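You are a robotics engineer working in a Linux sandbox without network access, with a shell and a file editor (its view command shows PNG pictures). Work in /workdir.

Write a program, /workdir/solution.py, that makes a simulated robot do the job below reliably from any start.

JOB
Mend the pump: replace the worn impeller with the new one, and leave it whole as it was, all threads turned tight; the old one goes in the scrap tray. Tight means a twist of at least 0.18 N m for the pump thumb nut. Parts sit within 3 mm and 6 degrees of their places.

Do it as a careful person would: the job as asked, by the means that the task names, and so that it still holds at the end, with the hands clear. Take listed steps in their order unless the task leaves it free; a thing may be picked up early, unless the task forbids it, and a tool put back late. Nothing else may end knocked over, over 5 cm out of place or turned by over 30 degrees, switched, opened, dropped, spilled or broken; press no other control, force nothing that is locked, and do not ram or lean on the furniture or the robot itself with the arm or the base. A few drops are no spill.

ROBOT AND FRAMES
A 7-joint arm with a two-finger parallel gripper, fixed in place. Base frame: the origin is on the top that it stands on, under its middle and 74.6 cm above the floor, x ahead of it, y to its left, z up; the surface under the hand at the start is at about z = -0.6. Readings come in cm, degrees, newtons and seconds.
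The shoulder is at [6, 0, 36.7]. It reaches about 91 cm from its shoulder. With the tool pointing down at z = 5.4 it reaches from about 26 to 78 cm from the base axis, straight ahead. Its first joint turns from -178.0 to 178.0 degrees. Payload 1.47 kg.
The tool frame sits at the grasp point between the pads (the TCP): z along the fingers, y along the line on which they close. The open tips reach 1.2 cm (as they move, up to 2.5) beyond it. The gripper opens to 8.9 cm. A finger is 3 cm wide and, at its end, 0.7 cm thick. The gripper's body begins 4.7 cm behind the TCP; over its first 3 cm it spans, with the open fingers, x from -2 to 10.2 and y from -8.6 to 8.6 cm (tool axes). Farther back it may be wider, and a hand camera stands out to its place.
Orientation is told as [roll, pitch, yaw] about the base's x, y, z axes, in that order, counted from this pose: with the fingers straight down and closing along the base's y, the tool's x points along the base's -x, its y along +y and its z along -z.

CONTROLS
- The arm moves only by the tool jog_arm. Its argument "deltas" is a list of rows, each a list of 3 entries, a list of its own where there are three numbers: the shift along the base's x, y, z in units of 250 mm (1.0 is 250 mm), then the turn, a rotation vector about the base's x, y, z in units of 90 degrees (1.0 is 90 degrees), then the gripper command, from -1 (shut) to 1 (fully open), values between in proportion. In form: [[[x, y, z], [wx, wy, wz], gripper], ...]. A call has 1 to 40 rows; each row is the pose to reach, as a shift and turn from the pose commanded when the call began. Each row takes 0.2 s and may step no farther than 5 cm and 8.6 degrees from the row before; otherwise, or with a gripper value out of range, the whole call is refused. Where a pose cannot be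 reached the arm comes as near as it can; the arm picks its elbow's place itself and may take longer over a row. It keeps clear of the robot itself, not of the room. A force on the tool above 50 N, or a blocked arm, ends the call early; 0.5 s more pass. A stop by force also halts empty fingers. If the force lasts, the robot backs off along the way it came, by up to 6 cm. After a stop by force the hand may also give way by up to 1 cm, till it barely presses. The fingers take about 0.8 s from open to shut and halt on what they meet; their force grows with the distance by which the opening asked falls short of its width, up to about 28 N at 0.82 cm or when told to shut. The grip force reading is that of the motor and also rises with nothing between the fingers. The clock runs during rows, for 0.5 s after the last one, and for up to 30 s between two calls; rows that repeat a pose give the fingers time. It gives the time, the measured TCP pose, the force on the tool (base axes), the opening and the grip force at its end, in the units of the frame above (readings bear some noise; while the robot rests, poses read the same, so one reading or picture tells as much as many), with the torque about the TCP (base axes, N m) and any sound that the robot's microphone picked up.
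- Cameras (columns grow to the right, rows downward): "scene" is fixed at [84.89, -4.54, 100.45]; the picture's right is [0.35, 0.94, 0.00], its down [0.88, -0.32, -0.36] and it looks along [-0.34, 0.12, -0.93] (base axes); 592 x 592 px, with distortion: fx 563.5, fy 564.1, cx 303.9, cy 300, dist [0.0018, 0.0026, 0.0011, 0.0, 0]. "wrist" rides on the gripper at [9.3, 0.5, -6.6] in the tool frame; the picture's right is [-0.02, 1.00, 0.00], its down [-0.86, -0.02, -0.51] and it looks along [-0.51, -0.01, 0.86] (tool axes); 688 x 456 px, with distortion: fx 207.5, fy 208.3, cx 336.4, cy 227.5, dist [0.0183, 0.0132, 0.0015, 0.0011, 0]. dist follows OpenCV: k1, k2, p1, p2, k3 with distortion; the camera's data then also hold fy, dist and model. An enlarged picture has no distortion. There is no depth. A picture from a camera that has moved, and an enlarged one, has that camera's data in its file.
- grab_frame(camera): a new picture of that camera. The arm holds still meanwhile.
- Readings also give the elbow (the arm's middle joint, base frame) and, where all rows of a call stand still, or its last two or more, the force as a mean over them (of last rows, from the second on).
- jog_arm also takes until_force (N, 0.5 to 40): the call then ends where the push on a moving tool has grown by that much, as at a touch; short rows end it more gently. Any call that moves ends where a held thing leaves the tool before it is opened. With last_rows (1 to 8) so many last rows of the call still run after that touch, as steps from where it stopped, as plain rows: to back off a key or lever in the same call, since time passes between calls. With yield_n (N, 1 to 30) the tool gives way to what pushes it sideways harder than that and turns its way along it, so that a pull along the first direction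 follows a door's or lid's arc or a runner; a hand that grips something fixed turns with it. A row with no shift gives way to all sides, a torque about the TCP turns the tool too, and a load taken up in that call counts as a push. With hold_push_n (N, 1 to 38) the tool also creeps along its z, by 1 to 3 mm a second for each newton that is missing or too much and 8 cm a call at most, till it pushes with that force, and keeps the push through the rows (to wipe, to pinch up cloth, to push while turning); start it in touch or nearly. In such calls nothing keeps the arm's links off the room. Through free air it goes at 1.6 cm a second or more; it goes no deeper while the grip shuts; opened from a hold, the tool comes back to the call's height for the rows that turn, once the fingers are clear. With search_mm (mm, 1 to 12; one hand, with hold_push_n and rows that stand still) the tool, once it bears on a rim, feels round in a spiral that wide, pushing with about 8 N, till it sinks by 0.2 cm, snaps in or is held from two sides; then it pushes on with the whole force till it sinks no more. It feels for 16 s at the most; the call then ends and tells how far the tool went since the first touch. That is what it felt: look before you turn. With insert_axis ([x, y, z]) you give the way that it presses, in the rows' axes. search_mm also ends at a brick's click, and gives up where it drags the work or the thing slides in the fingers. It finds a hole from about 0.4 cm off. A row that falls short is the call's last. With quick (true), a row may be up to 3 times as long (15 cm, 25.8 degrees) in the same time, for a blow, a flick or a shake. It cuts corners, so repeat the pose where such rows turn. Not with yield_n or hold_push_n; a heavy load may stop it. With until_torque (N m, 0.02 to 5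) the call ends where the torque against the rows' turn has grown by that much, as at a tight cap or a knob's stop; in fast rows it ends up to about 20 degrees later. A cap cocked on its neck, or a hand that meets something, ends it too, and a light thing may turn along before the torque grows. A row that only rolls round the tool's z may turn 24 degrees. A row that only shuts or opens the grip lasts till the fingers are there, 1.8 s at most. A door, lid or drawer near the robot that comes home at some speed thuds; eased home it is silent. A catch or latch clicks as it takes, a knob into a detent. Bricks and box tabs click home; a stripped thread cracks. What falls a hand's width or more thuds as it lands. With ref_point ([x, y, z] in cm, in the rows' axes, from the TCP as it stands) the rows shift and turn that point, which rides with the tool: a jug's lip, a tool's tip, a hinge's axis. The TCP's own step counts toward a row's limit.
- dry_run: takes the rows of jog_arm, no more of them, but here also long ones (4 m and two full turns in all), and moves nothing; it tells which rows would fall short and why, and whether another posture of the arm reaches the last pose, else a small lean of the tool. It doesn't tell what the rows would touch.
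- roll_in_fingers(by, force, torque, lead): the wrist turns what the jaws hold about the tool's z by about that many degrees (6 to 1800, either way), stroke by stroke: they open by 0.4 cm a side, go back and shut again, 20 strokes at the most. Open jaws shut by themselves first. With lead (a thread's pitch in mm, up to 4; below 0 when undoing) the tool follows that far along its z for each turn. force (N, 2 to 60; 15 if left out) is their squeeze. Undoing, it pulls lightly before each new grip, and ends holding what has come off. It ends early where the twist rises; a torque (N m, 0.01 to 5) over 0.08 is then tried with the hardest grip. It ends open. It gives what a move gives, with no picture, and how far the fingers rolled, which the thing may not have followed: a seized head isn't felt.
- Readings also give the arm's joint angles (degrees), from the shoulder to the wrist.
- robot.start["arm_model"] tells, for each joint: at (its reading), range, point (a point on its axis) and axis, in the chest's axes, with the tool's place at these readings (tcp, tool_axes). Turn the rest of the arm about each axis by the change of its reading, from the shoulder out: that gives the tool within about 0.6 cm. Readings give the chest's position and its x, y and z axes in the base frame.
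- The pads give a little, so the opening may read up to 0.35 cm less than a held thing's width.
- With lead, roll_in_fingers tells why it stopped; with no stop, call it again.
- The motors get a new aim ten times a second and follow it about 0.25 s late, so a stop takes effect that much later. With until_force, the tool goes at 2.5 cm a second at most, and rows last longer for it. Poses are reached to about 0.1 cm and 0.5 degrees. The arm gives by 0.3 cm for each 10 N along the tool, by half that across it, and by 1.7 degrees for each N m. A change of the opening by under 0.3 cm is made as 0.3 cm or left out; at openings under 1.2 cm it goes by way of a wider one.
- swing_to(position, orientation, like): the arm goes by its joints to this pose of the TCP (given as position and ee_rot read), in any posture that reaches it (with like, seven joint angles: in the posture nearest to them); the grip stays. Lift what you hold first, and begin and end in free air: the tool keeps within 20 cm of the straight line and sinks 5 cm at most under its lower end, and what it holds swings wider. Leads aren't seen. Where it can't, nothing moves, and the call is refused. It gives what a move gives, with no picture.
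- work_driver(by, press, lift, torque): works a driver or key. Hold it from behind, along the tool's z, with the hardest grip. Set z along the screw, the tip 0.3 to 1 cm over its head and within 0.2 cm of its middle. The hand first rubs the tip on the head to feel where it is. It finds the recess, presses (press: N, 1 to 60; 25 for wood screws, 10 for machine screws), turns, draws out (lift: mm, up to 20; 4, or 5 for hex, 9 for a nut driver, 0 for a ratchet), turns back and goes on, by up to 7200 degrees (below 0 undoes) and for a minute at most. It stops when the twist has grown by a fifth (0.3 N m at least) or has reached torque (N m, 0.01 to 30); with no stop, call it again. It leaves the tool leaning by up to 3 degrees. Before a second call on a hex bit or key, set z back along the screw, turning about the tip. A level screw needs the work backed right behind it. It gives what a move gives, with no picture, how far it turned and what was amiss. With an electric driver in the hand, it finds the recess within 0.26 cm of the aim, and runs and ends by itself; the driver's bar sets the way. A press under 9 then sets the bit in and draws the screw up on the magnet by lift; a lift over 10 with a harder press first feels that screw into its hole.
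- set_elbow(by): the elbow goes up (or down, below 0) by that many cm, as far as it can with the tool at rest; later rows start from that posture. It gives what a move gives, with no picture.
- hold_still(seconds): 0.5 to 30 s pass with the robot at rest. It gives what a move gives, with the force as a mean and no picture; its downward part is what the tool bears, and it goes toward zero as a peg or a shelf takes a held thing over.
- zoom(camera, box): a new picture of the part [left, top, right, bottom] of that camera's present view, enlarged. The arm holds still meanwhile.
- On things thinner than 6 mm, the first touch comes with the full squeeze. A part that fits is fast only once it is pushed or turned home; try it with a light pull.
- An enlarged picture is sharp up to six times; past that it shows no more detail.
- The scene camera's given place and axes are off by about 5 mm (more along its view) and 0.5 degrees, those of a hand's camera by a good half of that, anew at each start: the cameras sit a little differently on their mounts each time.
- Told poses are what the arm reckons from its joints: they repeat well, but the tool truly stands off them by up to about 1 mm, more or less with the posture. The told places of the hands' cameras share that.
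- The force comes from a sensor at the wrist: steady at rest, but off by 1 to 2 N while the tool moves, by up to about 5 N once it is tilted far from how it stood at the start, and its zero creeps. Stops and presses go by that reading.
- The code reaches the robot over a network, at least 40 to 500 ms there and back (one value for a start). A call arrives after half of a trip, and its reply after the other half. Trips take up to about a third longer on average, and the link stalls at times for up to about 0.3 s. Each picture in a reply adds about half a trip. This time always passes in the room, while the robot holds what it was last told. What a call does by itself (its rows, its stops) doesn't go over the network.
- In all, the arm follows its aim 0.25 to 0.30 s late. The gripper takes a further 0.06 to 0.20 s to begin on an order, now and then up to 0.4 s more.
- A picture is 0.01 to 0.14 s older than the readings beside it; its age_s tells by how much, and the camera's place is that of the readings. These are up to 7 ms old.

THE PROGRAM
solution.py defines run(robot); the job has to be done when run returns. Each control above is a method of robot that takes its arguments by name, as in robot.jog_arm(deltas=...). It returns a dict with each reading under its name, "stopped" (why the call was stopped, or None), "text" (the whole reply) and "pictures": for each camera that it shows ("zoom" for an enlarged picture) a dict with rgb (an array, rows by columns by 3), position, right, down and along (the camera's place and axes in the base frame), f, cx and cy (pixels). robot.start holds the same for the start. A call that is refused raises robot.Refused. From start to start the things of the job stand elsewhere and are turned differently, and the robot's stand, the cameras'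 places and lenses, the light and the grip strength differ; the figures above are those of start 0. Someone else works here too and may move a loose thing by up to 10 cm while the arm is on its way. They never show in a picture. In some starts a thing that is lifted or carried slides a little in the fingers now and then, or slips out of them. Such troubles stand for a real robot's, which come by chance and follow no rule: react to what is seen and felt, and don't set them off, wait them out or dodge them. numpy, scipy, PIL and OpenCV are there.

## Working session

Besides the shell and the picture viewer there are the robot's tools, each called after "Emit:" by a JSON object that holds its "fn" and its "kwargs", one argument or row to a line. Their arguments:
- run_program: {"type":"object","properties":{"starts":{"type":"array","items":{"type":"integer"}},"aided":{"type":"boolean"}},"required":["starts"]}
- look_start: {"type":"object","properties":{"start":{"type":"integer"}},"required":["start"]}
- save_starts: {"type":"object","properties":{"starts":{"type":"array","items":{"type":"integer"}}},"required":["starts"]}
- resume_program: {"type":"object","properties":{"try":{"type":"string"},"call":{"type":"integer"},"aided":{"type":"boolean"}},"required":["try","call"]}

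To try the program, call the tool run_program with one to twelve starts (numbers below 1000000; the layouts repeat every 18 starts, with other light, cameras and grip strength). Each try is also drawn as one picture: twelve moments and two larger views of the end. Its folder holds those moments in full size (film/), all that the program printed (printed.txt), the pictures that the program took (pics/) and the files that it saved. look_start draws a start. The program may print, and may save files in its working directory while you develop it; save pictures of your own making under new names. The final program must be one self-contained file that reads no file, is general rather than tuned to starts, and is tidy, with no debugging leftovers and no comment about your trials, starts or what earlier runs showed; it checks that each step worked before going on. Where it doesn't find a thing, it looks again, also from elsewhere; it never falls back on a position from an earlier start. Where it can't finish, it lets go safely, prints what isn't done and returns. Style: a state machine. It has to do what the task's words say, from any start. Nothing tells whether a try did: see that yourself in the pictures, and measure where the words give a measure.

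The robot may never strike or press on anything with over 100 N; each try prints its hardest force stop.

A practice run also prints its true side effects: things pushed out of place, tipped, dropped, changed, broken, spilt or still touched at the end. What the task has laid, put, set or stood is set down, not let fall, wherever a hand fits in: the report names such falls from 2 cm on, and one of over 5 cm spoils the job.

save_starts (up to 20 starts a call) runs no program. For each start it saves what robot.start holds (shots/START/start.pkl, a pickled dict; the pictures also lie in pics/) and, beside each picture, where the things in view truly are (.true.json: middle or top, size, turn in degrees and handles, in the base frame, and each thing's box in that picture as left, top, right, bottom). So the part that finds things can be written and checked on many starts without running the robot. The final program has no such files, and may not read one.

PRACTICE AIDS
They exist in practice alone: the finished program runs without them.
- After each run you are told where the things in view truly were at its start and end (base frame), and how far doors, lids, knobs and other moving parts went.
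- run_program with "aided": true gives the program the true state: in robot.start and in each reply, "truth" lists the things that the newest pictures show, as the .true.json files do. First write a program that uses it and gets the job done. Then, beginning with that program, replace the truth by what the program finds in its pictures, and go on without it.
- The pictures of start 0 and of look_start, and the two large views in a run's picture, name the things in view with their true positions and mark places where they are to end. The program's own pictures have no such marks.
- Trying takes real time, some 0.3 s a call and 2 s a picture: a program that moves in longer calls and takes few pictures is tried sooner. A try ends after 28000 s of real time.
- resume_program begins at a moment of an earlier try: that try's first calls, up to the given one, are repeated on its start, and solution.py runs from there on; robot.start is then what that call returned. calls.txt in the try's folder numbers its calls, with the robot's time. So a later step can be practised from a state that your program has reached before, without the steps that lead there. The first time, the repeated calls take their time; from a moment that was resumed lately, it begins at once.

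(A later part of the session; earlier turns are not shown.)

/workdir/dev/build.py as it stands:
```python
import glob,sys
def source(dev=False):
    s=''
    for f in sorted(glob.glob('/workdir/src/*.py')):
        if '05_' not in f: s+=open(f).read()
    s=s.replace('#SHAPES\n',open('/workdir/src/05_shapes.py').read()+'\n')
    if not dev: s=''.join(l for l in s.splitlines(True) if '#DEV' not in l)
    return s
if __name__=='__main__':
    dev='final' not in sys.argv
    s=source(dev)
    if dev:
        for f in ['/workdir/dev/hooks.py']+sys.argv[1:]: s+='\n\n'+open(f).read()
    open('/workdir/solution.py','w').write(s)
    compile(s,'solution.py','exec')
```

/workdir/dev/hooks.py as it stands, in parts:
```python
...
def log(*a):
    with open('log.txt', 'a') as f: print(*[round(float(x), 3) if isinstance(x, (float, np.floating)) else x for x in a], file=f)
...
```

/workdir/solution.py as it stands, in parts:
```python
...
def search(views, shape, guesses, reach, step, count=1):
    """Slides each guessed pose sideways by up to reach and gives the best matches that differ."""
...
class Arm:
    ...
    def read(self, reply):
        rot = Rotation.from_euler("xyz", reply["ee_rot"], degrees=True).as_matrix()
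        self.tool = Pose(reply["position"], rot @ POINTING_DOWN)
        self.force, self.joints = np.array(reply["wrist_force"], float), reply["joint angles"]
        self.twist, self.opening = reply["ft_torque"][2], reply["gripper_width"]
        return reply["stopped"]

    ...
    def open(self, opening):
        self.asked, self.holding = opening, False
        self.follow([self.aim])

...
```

Emit:
{"fn": "run_program", "kwargs": {
  "starts": [1017,1014,5004,5005,5007,5011,5012,5014,5016,5017,5020,5021]
}}

```text
start 1017: the program ran to its end; ended at 1258 s after 552 calls; force stops 0; side effects: none; picture: runs/033_start1017/film.png
truly, at the start (base frame, cm): drain pump middle [40.6, 2.6, 4.7], turned 34.0 degrees; new impeller middle [22.2, 10.2, 1.4], turned 42.0 degrees; pump cover middle [41.0, 2.0, 11.4], turned 34.0 degrees; pump thumb nut middle [35.6, -1.6, 10.0], turned 131.0 degrees; pump thumb nut middle [46.4, 5.6, 10.0], turned 78.0 degrees; drainer scrap top [62.6, 11.0, 0.1], turned 18.0 degrees
truly, at the end (base frame, cm): drain pump middle [40.4, 2.7, 4.7], turned 34.0 degrees; lint strainer middle [41.1, 2.0, 9.5], turned 35.0 degrees; pump cover middle [40.9, 2.1, 11.4], turned 35.0 degrees; pump thumb nut middle [35.5, -1.6, 9.8], turned -120.0 degrees; pump thumb nut middle [46.2, 5.7, 9.8], turned -156.0 degrees; spare part board middle [21.9, 11.0, 0.1], turned 2.0 degrees; scrap tray middle [62.6, 11.0, 1.2], turned 18.0 degrees
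Setback with the bench in survey: the pump is not to be seen.
Setback with the bench in survey: not all things are clearly seen.
Setback with the bench in survey: the pump is not to be seen.
Setback with the bench in survey: not all things are clearly seen.
Setback with the bench in survey: not all things are clearly seen.
Setback with the bench in survey: the pump is not to be seen.
The pump is mended and the worn impeller lies in the scrap tray.

start 1014: the program ran to its end; ended at 1398 s after 675 calls; force stops 0; side effects: none; picture: runs/033_start1014/film.png
truly, at the start (base frame, cm): drain pump middle [38.5, 19.4, 4.6], turned -60.0 degrees; new impeller middle [20.4, 19.0, 1.2], turned 100.0 degrees; lint strainer middle [37.8, 19.0, 9.7], turned -60.0 degrees; pump cover middle [37.8, 19.0, 11.7], turned -60.0 degrees; pump thumb nut middle [34.4, 24.9, 10.0], turned -60.0 degrees; pump thumb nut middle [41.2, 13.1, 10.2], turned -100.0 degrees; drainer scrap top [59.6, 19.2, -0.2], turned 30.0 degrees; scrap tray middle [59.6, 19.2, 0.9], turned 30.0 degrees; pump leaflet middle [31.2, 54.8, 12.6], turned 5.0 degrees; spare part board middle [16.2, 17.0, -0.2], turned 17.0 degrees
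truly, at the end (base frame, cm): drain pump middle [38.3, 19.3, 4.6], turned -60.0 degrees; lint strainer middle [37.7, 18.9, 9.7], turned -60.0 degrees; pump cover middle [37.7, 19.0, 11.7], turned -60.0 degrees; pump thumb nut middle [34.3, 24.8, 10.0], turned 36.0 degrees; pump thumb nut middle [41.0, 13.0, 10.0], turned 57.0 degrees; worn impeller middle [59.7, 19.2, 0.9], turned -75.0 degrees; drainer scrap top [59.7, 19.2, -0.2], turned 30.0 degrees; spare part board middle [16.2, 17.0, -0.2], turned 17.0 degrees; scrap tray middle [59.7, 19.2, 0.9], turned 30.0 degrees; pump leaflet middle [31.2, 54.8, 12.6], turned 5.0 degrees
Setback with the bench in survey: not all things are clearly seen.
Setback with the strainer in check_seat: it is not down on its seat.
Setback with the thumb nut in offer: it slipped out of the fingers.
The pump is mended and the worn impeller lies in the scrap tray.

start 5004: the program ran to its end; ended at 1117 s after 544 calls; force stops 0; side effects: none; picture: runs/033_start5004/film.png
truly, at the start (base frame, cm): drain pump middle [45.0, 10.6, 4.6], turned -68.0 degrees; new impeller middle [31.9, 21.7, 1.0], turned -60.0 degrees; lint strainer middle [44.3, 10.3, 9.7], turned -68.0 degrees; pump cover middle [44.3, 10.3, 11.7], turned -68.0 degrees; pump thumb nut middle [41.7, 16.6, 10.1], turned -13.0 degrees; pump thumb nut middle [46.9, 4.1, 10.1], turned 61.0 degrees; drainer scrap top [75.7, 10.9, -0.2], turned 22.0 degrees; pump leaflet middle [48.0, 51.5, 12.7], turned -4.0 degrees; spare part board middle [29.0, 15.9, -0.2], turned -4.0 degrees
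truly, at the end (base frame, cm): drain pump middle [44.8, 10.5, 4.6], turned -68.0 degrees; lint strainer middle [44.2, 10.2, 9.7], turned -68.0 degrees; pump cover middle [44.1, 10.3, 11.7], turned -68.0 degrees; pump thumb nut middle [41.5, 16.6, 10.0], turned -8.0 degrees; pump thumb nut middle [46.6, 3.9, 10.0], turned 63.0 degrees; worn impeller middle [75.7, 11.0, 0.9], turned -55.0 degrees; drainer scrap top [75.7, 10.9, -0.2], turned 22.0 degrees; spare part board middle [29.0, 15.9, -0.2], turned -4.0 degrees
Setback with the strainer in offer: it has turned in the fingers.
The pump is mended and the worn impeller lies in the scrap tray.

start 5005: the program ran to its end; ended at 1192 s after 615 calls; force stops 0; side effects: none; picture: runs/033_start5005/film.png
truly, at the start (base frame, cm): 
truly, at the end (base frame, cm): 
Setback with the shaft cap in fetch: it is no longer where it was.
The pump is mended and the worn impeller lies in the scrap tray.

start 5007: the program ran to its end; ended at 1134 s after 575 calls; force stops 0; side effects: none; picture: runs/033_start5007/film.png
truly, at the start (base frame, cm): drain pump middle [51.5, 30.2, 4.3], turned 130.0 degrees; new impeller middle [73.4, 21.2, 1.0], turned -105.0 degrees; lint strainer middle [52.1, 30.7, 9.2], turned 130.0 degrees; pump cover middle [52.1, 30.7, 11.1], turned 130.0 degrees; pump thumb nut middle [56.3, 25.7, 9.6], turned -130.0 degrees; pump thumb nut middle [47.8, 35.7, 9.5], turned 1.0 degrees; drainer scrap top [31.3, 31.2, -0.4], turned 152.0 degrees; pump leaflet middle [52.7, -8.8, 12.5], turned 174.0 degrees; scrap tray middle [31.3, 31.2, 0.7], turned 152.0 degrees
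truly, at the end (base frame, cm): drain pump middle [51.2, 30.1, 4.3], turned 132.0 degrees; lint strainer middle [51.7, 30.7, 9.2], turned 137.0 degrees; pump cover middle [51.8, 30.7, 11.1], turned 132.0 degrees; pump thumb nut middle [56.2, 25.8, 9.4], turned 12.0 degrees; pump thumb nut middle [47.4, 35.4, 9.4], turned 125.0 degrees; worn impeller middle [31.4, 31.3, 0.7], turned 151.0 degrees; drainer scrap top [31.3, 31.2, -0.4], turned 152.0 degrees; scrap tray middle [31.3, 31.2, 0.7], turned 152.0 degrees; spare part board middle [72.5, 23.6, -0.4], turned 175.0 degrees; pump leaflet middle [52.7, -8.8, 12.5], turned 174.0 degrees
Setback with the new impeller in retrieve: the fingers did not get hold of it.
The pump is mended and the worn impeller lies in the scrap tray.

start 5011: the program ran to its end; ended at 1007 s after 499 calls; force stops 0; side effects: none; picture: runs/033_start5011/film.png
truly, at the start (base frame, cm): drain pump middle [52.5, 13.7, 4.7], turned -12.0 degrees; new impeller middle [24.7, 14.8, 1.4], turned 117.0 degrees; lint strainer middle [52.3, 12.9, 9.7], turned -12.0 degrees; pump cover middle [52.3, 12.9, 11.7], turned -12.0 degrees; pump thumb nut middle [45.8, 14.3, 10.1], turned -5.0 degrees; pump thumb nut middle [58.9, 11.5, 10.1], turned 27.0 degrees; drainer scrap top [76.4, 20.9, 0.0], turned -3.0 degrees; pump leaflet middle [42.4, 54.4, 12.8], turned 6.0 degrees; spare part board middle [24.2, 16.1, 0.0], turned 35.0 degrees
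truly, at the end (base frame, cm): drain pump middle [52.2, 13.6, 4.7], turned -12.0 degrees; lint strainer middle [52.2, 12.8, 9.7], turned -12.0 degrees; pump cover middle [52.2, 12.9, 11.7], turned -12.0 degrees; pump thumb nut middle [45.5, 14.2, 10.0], turned -142.0 degrees; pump thumb nut middle [58.6, 11.4, 10.0], turned -114.0 degrees; worn impeller middle [75.5, 20.7, 1.0], turned -9.0 degrees; drainer scrap top [76.4, 20.9, 0.0], turned -3.0 degrees; spare part board middle [24.2, 16.1, 0.0], turned 35.0 degrees; scrap tray middle [76.4, 20.9, 1.1], turned -3.0 degrees
The pump is mended and the worn impeller lies in the scrap tray.

start 5012: the program ran to its end; ended at 1044 s after 537 calls; force stops 0; side effects: none; picture: runs/033_start5012/film.png
truly, at the start (base frame, cm): drain pump middle [45.2, -27.8, 5.2], turned -37.0 degrees; new impeller middle [27.2, -10.9, 1.7], turned -109.0 degrees; lint strainer middle [44.7, -28.4, 10.2], turned -37.0 degrees; pump cover middle [44.7, -28.4, 12.2], turned -37.0 degrees; pump thumb nut middle [39.3, -24.3, 10.7], turned 60.0 degrees; pump thumb nut middle [50.1, -32.5, 10.5], turned -37.0 degrees; drainer scrap top [55.8, -50.8, 0.3], turned -32.0 degrees; pump leaflet middle [67.1, -6.7, 13.2], turned -52.0 degrees; spare part board middle [22.6, -9.5, 0.3], turned -55.0 degrees
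truly, at the end (base frame, cm): drain pump middle [45.0, -27.7, 5.2], turned -37.0 degrees; lint strainer middle [44.6, -28.3, 10.2], turned -37.0 degrees; pump cover middle [44.6, -28.3, 12.2], turned -37.0 degrees; pump thumb nut middle [39.1, -24.2, 10.5], turned 47.0 degrees; pump thumb nut middle [50.0, -32.4, 10.5], turned 126.0 degrees; worn impeller middle [55.2, -50.1, 1.4], turned -45.0 degrees; drainer scrap top [55.8, -50.8, 0.3], turned -32.0 degrees; pump leaflet middle [67.1, -6.7, 13.2], turned -52.0 degrees; spare part board middle [22.6, -9.5, 0.3], turned -55.0 degrees; scrap tray middle [55.8, -50.8, 1.4], turned -32.0 degrees
The pump is mended and the worn impeller lies in the scrap tray.

start 5014: the program ran to its end; ended at 1129 s after 509 calls; force stops 0; side effects: none; picture: runs/033_start5014/film.png
truly, at the start (base frame, cm): drain pump middle [31.4, -32.0, 4.3], turned -64.0 degrees; new impeller middle [22.1, -8.1, 1.1], turned -121.0 degrees; lint strainer middle [30.7, -32.4, 9.1], turned -64.0 degrees; pump cover middle [30.7, -32.4, 11.1], turned -64.0 degrees; pump thumb nut middle [27.9, -26.5, 9.5], turned -26.0 degrees; pump thumb nut middle [33.6, -38.3, 9.5], turned 78.0 degrees; drainer scrap top [51.9, -48.5, -0.4], turned -25.0 degrees
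truly, at the end (base frame, cm): drain pump middle [31.2, -31.9, 4.3], turned -64.0 degrees; lint strainer middle [30.6, -32.4, 9.1], turned -64.0 degrees; pump cover middle [30.6, -32.3, 11.1], turned -64.0 degrees; pump thumb nut middle [27.7, -26.3, 9.4], turned -61.0 degrees; pump thumb nut middle [33.4, -38.1, 9.4], turned -32.0 degrees; worn impeller middle [52.1, -48.2, 0.7], turned -61.0 degrees; drainer scrap top [51.9, -48.5, -0.4], turned -25.0 degrees; spare part board middle [17.5, -9.2, -0.4], turned -58.0 degrees; scrap tray middle [51.9, -48.5, 0.7], turned -25.0 degrees
truly, parts that move: teal apple box lid turns from 90 (shut) to 0 (open) degrees: -0 at the start, -0 to -0 on the way, -0 at the end
The pump is mended and the worn impeller lies in the scrap tray.

start 5016: the program ran to its end; ended at 1088 s after 539 calls; force stops 1, the hardest at 50 N; side effects: none; picture: runs/033_start5016/film.png
truly, at the start (base frame, cm): drain pump middle [44.8, 4.5, 4.4], turned 32.0 degrees; new impeller middle [20.4, 7.8, 1.0], turned -123.0 degrees; lint strainer middle [45.2, 3.8, 9.6], turned 32.0 degrees; pump cover middle [45.2, 3.8, 11.6], turned 32.0 degrees; pump thumb nut middle [39.3, 0.1, 9.9], turned 32.0 degrees; pump thumb nut middle [51.1, 7.4, 9.9], turned 32.0 degrees; drainer scrap top [69.5, 8.9, -0.5], turned -36.0 degrees
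truly, at the end (base frame, cm): drain pump middle [44.7, 4.5, 4.4], turned 32.0 degrees; lint strainer middle [45.2, 3.9, 9.6], turned 32.0 degrees; pump cover middle [45.2, 3.9, 11.6], turned 32.0 degrees; pump thumb nut middle [39.2, 0.2, 9.9], turned 155.0 degrees; pump thumb nut middle [51.0, 7.5, 9.9], turned -164.0 degrees; worn impeller middle [69.6, 8.9, 0.6], turned 44.0 degrees; drainer scrap top [69.5, 8.9, -0.5], turned -36.0 degrees; spare part board middle [20.9, 10.9, -0.5], turned -20.0 degrees; scrap tray middle [69.5, 8.9, 0.6], turned -36.0 degrees
The pump is mended and the worn impeller lies in the scrap tray.

start 5017: the program ran to its end; ended at 1154 s after 542 calls; force stops 0; side effects: none; picture: runs/033_start5017/film.png
truly, at the start (base frame, cm): drain pump middle [44.8, 29.2, 4.4], turned -27.0 degrees; new impeller middle [22.7, 20.5, 1.1], turned -44.0 degrees; lint strainer middle [44.5, 28.5, 9.4], turned -27.0 degrees; pump cover middle [44.5, 28.5, 11.4], turned -27.0 degrees; pump thumb nut middle [38.5, 31.5, 9.8], turned -33.0 degrees; pump thumb nut middle [50.4, 25.5, 9.8], turned 30.0 degrees; drainer scrap top [70.0, 20.0, -0.3], turned 2.0 degrees; scrap tray middle [70.0, 20.0, 0.8], turned 2.0 degrees
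truly, at the end (base frame, cm): drain pump middle [44.8, 28.9, 4.4], turned -25.0 degrees; lint strainer middle [44.4, 28.1, 9.4], turned -28.0 degrees; pump cover middle [44.5, 28.1, 11.4], turned -25.0 degrees; pump thumb nut middle [38.4, 31.0, 9.7], turned 75.0 degrees; pump thumb nut middle [50.5, 25.3, 9.7], turned 150.0 degrees; worn impeller middle [70.2, 20.2, 0.8], turned -46.0 degrees; drainer scrap top [70.0, 20.0, -0.3], turned 2.0 degrees; spare part board middle [22.2, 23.7, -0.3], turned 24.0 degrees; pump leaflet middle [42.0, 58.3, 12.6], turned -1.0 degrees; scrap tray middle [70.0, 20.0, 0.8], turned 2.0 degrees
Setback with the thumb nut in park: it slipped out of the fingers.
The pump is mended and the worn impeller lies in the scrap tray.

start 5020: the program ran to its end; ended at 1054 s after 495 calls; force stops 0; side effects: none; picture: runs/033_start5020/film.png
truly, at the start (base frame, cm): drain pump middle [41.9, 20.2, 4.1], turned 89.0 degrees; new impeller middle [25.4, 27.6, 0.9], turned -78.0 degrees; lint strainer middle [42.6, 20.2, 9.0], turned 89.0 degrees; pump cover middle [42.6, 20.2, 10.9], turned 89.0 degrees; pump thumb nut middle [42.5, 13.6, 9.4], turned 96.0 degrees; pump thumb nut middle [42.8, 26.7, 9.4], turned 6.0 degrees; drainer scrap top [60.7, 26.6, -0.5], turned -42.0 degrees; scrap tray middle [60.7, 26.6, 0.6], turned -42.0 degrees; spare part board middle [23.4, 23.1, -0.5], turned 18.0 degrees
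truly, at the end (base frame, cm): drain pump middle [41.8, 20.1, 4.1], turned 89.0 degrees; lint strainer middle [42.5, 19.9, 9.0], turned 81.0 degrees; pump cover middle [42.6, 20.1, 10.9], turned 89.0 degrees; pump thumb nut middle [42.4, 13.5, 9.3], turned -57.0 degrees; pump thumb nut middle [42.7, 26.6, 9.3], turned -43.0 degrees; worn impeller middle [60.7, 26.6, 0.5], turned 91.0 degrees; drainer scrap top [60.7, 26.6, -0.5], turned -42.0 degrees; spare part board middle [23.4, 23.1, -0.5], turned 18.0 degrees; scrap tray middle [60.7, 26.6, 0.6], turned -42.0 degrees
The pump is mended and the worn impeller lies in the scrap tray.

start 5021: the program ran to its end; ended at 996 s after 499 calls; force stops 0; side effects: none; picture: runs/033_start5021/film.png
truly, at the start (base frame, cm): drain pump middle [44.7, 18.1, 4.8], turned 38.0 degrees; new impeller middle [29.2, 11.4, 1.5], turned -22.0 degrees; lint strainer middle [45.2, 17.5, 9.7], turned 38.0 degrees; pump cover middle [45.2, 17.5, 11.7], turned 38.0 degrees; pump thumb nut middle [40.0, 13.4, 10.1], turned -172.0 degrees; pump thumb nut middle [50.4, 21.6, 10.1], turned 119.0 degrees; drainer scrap top [67.7, 18.1, 0.1], turned 14.0 degrees; spare part board middle [25.5, 12.7, 0.1], turned 9.0 degrees
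truly, at the end (base frame, cm): drain pump middle [44.4, 18.0, 4.8], turned 38.0 degrees; lint strainer middle [45.0, 17.5, 9.7], turned 38.0 degrees; pump cover middle [44.9, 17.5, 11.7], turned 39.0 degrees; pump thumb nut middle [39.7, 13.3, 10.0], turned -43.0 degrees; pump thumb nut middle [50.1, 21.6, 10.0], turned -134.0 degrees; worn impeller middle [67.7, 18.2, 1.1], turned 32.0 degrees; drainer scrap top [67.7, 18.1, 0.1], turned 14.0 degrees; spare part board middle [25.5, 12.7, 0.1], turned 9.0 degrees; scrap tray middle [67.7, 18.1, 1.2], turned 14.0 degrees
Setback with the thumb nut in fetch: it is no longer where it was.
The pump is mended and the worn impeller lies in the scrap tray.
```

```bash
cd /workdir && cmp solution.py runs/033_start5005/solution.py && echo same; grep -v "jog_arm$\|zoom$\|dry_run$\|swing_to$\|grab_frame$" runs/033_start5016/calls.txt | head; python3 - <<'E'
import cv2,glob,numpy as np
def pics(d): return sorted(glob.glob(d+'/pics/*zoom.png'),key=lambda f:int(f.split('/')[-1].split('_')[0]))
def tile(f,t,s=(230,151)):
    a=cv2.resize(cv2.imread(f),s,interpolation=cv2.INTER_AREA);cv2.putText(a,t,(3,14),0,.45,(0,255,0),1);return a
ims=[]
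for d in sorted(glob.glob('runs/033_*')):
    ims+=[tile(f,d[-4:]) for f in pics(d)[-2:]]
cv2.imwrite('tmp/o.png',np.vstack([np.hstack(ims[i:i+6]) for i in range(0,24,6)]))
fs=pics('runs/033_start5007')[28:70]
ims=[tile(f,f.split('/')[-1][:3]) for f in fs]
cv2.imwrite('tmp/o2.png',np.vstack([np.hstack(ims[i:i+6]) for i in range(0,42,6)]))
E
```

```text
same
```

View /workdir/tmp/o.png

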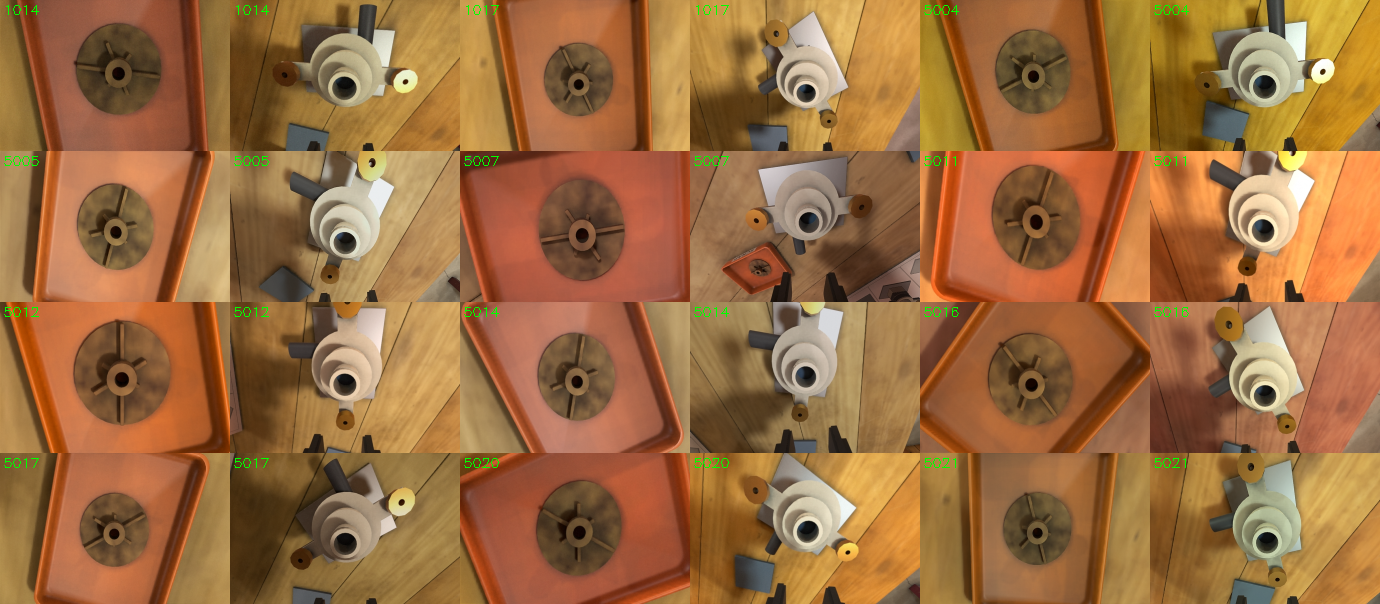

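View /workdir/tmp/o2.png

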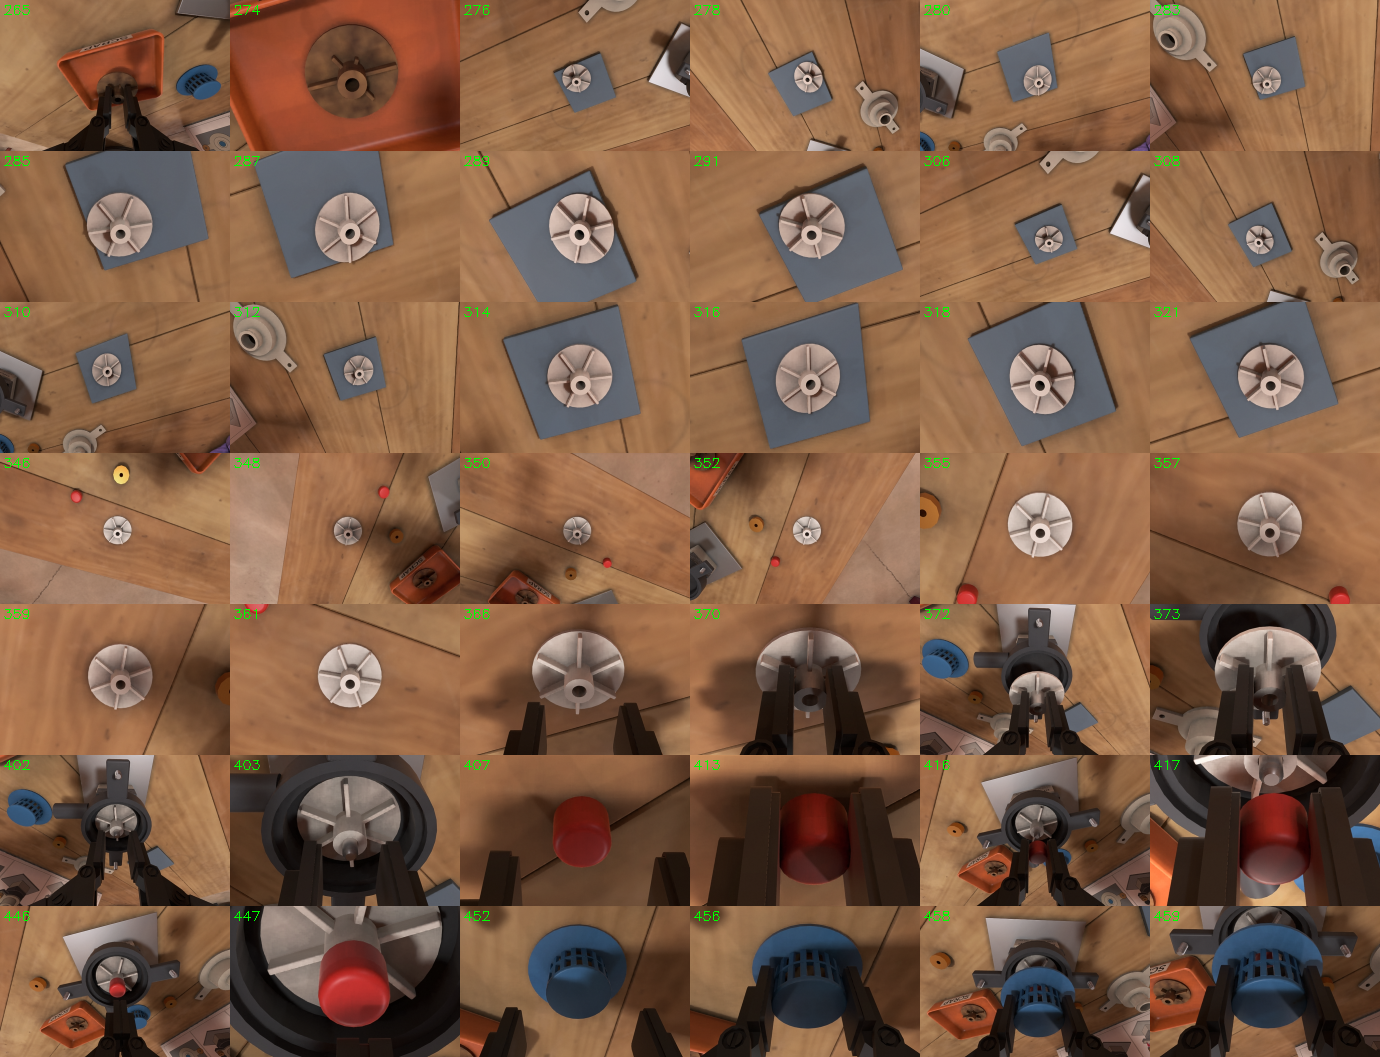

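```bash
cd /workdir && cp solution.py tmp/final_v9.py && python3 dev/build.py && python3 - <<'E'
import cv2,glob,numpy as np
def pics(d): return sorted(glob.glob(d+'/pics/*zoom.png'),key=lambda f:int(f.split('/')[-1].split('_')[0]))
def tile(f,t,s=(230,151)):
    a=cv2.resize(cv2.imread(f),s,interpolation=cv2.INTER_AREA);cv2.putText(a,t,(3,14),0,.45,(0,255,0),1);return a
fs=pics('runs/033_start5016')[38:62]
ims=[tile(f,f.split('/')[-1][:3]) for f in fs]
cv2.imwrite('tmp/o2.png',np.vstack([np.hstack(ims[i:i+6]) for i in range(0,24,6)]))
E
```

```text
(no output)
```

Emit:
{"fn": "run_program", "kwargs": {
  "starts": [5016]
}}

```text
start 5016: the program ran to its end; ended at 1067 s after 534 calls; force stops 0; side effects: none; picture: runs/034_start5016/film.png
truly, at the start (base frame, cm): drain pump middle [44.8, 4.5, 4.4], turned 32.0 degrees; new impeller middle [20.4, 7.8, 1.0], turned -123.0 degrees; lint strainer middle [45.2, 3.8, 9.6], turned 32.0 degrees; pump cover middle [45.2, 3.8, 11.6], turned 32.0 degrees; pump thumb nut middle [39.3, 0.1, 9.9], turned 32.0 degrees; pump thumb nut middle [51.1, 7.4, 9.9], turned 32.0 degrees; drainer scrap top [69.5, 8.9, -0.5], turned -36.0 degrees
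truly, at the end (base frame, cm): drain pump middle [44.6, 4.4, 4.4], turned 32.0 degrees; lint strainer middle [45.1, 3.7, 9.6], turned 32.0 degrees; pump cover middle [45.1, 3.7, 11.6], turned 32.0 degrees; pump thumb nut middle [39.1, 0.1, 9.9], turned 173.0 degrees; pump thumb nut middle [50.9, 7.3, 9.9], turned -169.0 degrees; worn impeller middle [69.4, 8.9, 0.6], turned 43.0 degrees; drainer scrap top [69.5, 8.9, -0.5], turned -36.0 degrees; spare part board middle [20.9, 10.9, -0.5], turned -20.0 degrees; scrap tray middle [69.5, 8.9, 0.6], turned -36.0 degrees
1 lines; The pump is mended and the worn impeller lies in the scrap tray.
```

```bash
cd /workdir && python3 dev/build.py final && cmp solution.py tmp/final_v9.py && echo "final restored" && d=$(ls -d runs/*_start5016 | tail -1) && echo $d && python3 - $d <<'E'
import re,sys,numpy as np
L=open(sys.argv[1]+'/log.txt').read().splitlines()
r=[];st=''
for l in L:
    if l.startswith('STATE'): st=l
    m=re.search(r' F \[(.*?)\]',l)
    if m: r.append((np.linalg.norm(eval(m.group(1))),st,l[:230]))
for x in sorted(r,reverse=True)[:5]: print(round(x[0],1),x[1],x[2])
print([l for l in L if l.startswith(('twists','push gap','press gap'))])
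E
```

```text
final restored
runs/034_start5016
40.5 STATE push_on new impeller call 313 t 653.6    . 329 671.7 strain<feel [45.02, 3.77, 10.06] [0.8, 0.2, -111.1] F [-4.8, -0.6, 40.2] T 0.06 w 1.63 J [ -6  14  10 146  -8  20 -58]
39.1 STATE press_cap shaft cap call 357 t 717.9    . 369 732.9 strain<feel [45.0, 3.71, 12.88] [0.0, 1.3, -178.2] F [-3.9, -0.1, 38.9] T 0.01 w 0.0 J [ -1   8   6 146  -2  24   5]
37.6 STATE push_on new impeller call 313 t 653.6    . 328 670.6 strain<feel [45.02, 3.77, 10.06] [0.8, 0.1, -111.1] F [-3.7, -0.3, 37.4] T 0.06 w 1.63 J [ -6  14  10 146  -8  20 -58]
37.4 STATE press_cap shaft cap call 357 t 717.9    . 368 731.8 strain<feel [45.0, 3.71, 12.89] [-0.1, 1.2, -178.1] F [-4.2, 1.2, 37.1] T -0.01 w 0.0 J [ -1   8   6 146  -2  24   5]
36.9 STATE press_cap shaft cap call 357 t 717.9    . 367 730.7 strain<feel [45.02, 3.72, 12.89] [0.0, 1.0, -178.2] F [-6.2, -1.1, 36.4] T 0.02 w 0.0 J [ -1   8   6 146  -2  25   5]
['push gap -0.247', 'push gap 0.087', 'press gap -0.031', 'twists [0.   0.18 0.23 0.33]', 'twists [0.   0.15 0.28 0.29 0.35]']
```

View /workdir/tmp/o2.png

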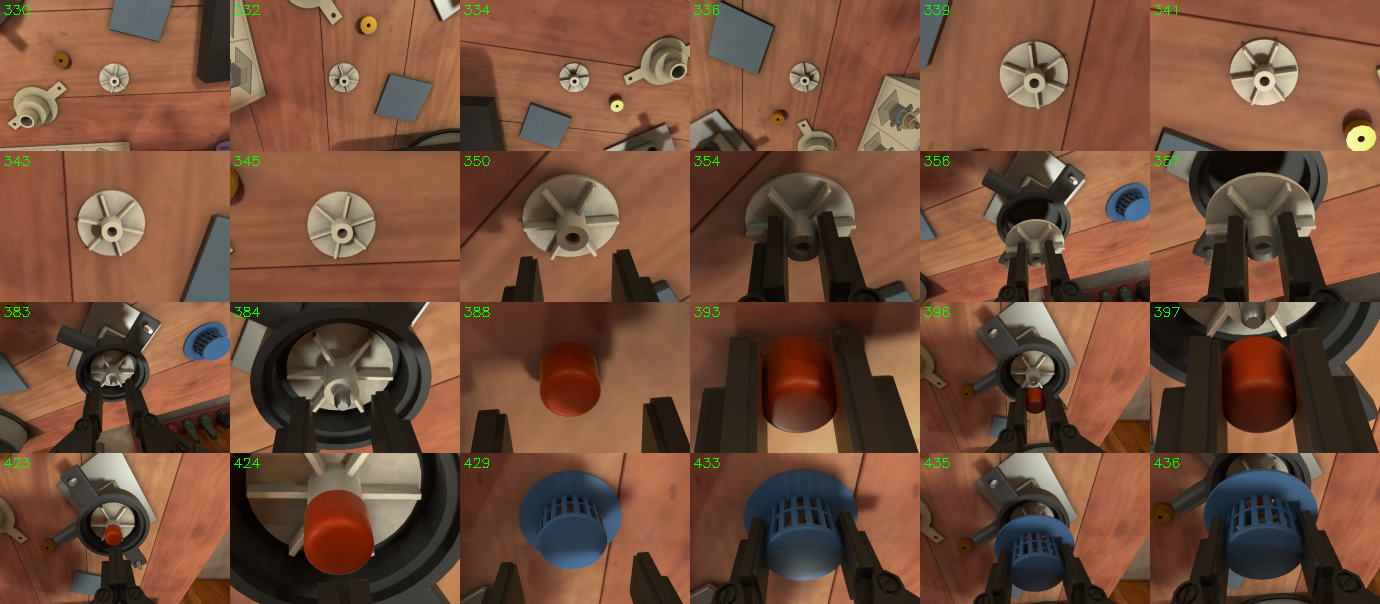

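```bash
cd /workdir && cmp solution.py runs/033_start5021/solution.py && echo "identical to the build of run 033" && python3 -c "import solution; print(solution.run)" && grep -c "#DEV\|dev_\|pickle\|truth" solution.py
```

```text
identical to the build of run 033
<function run at 0x7f810db40540>
0
```

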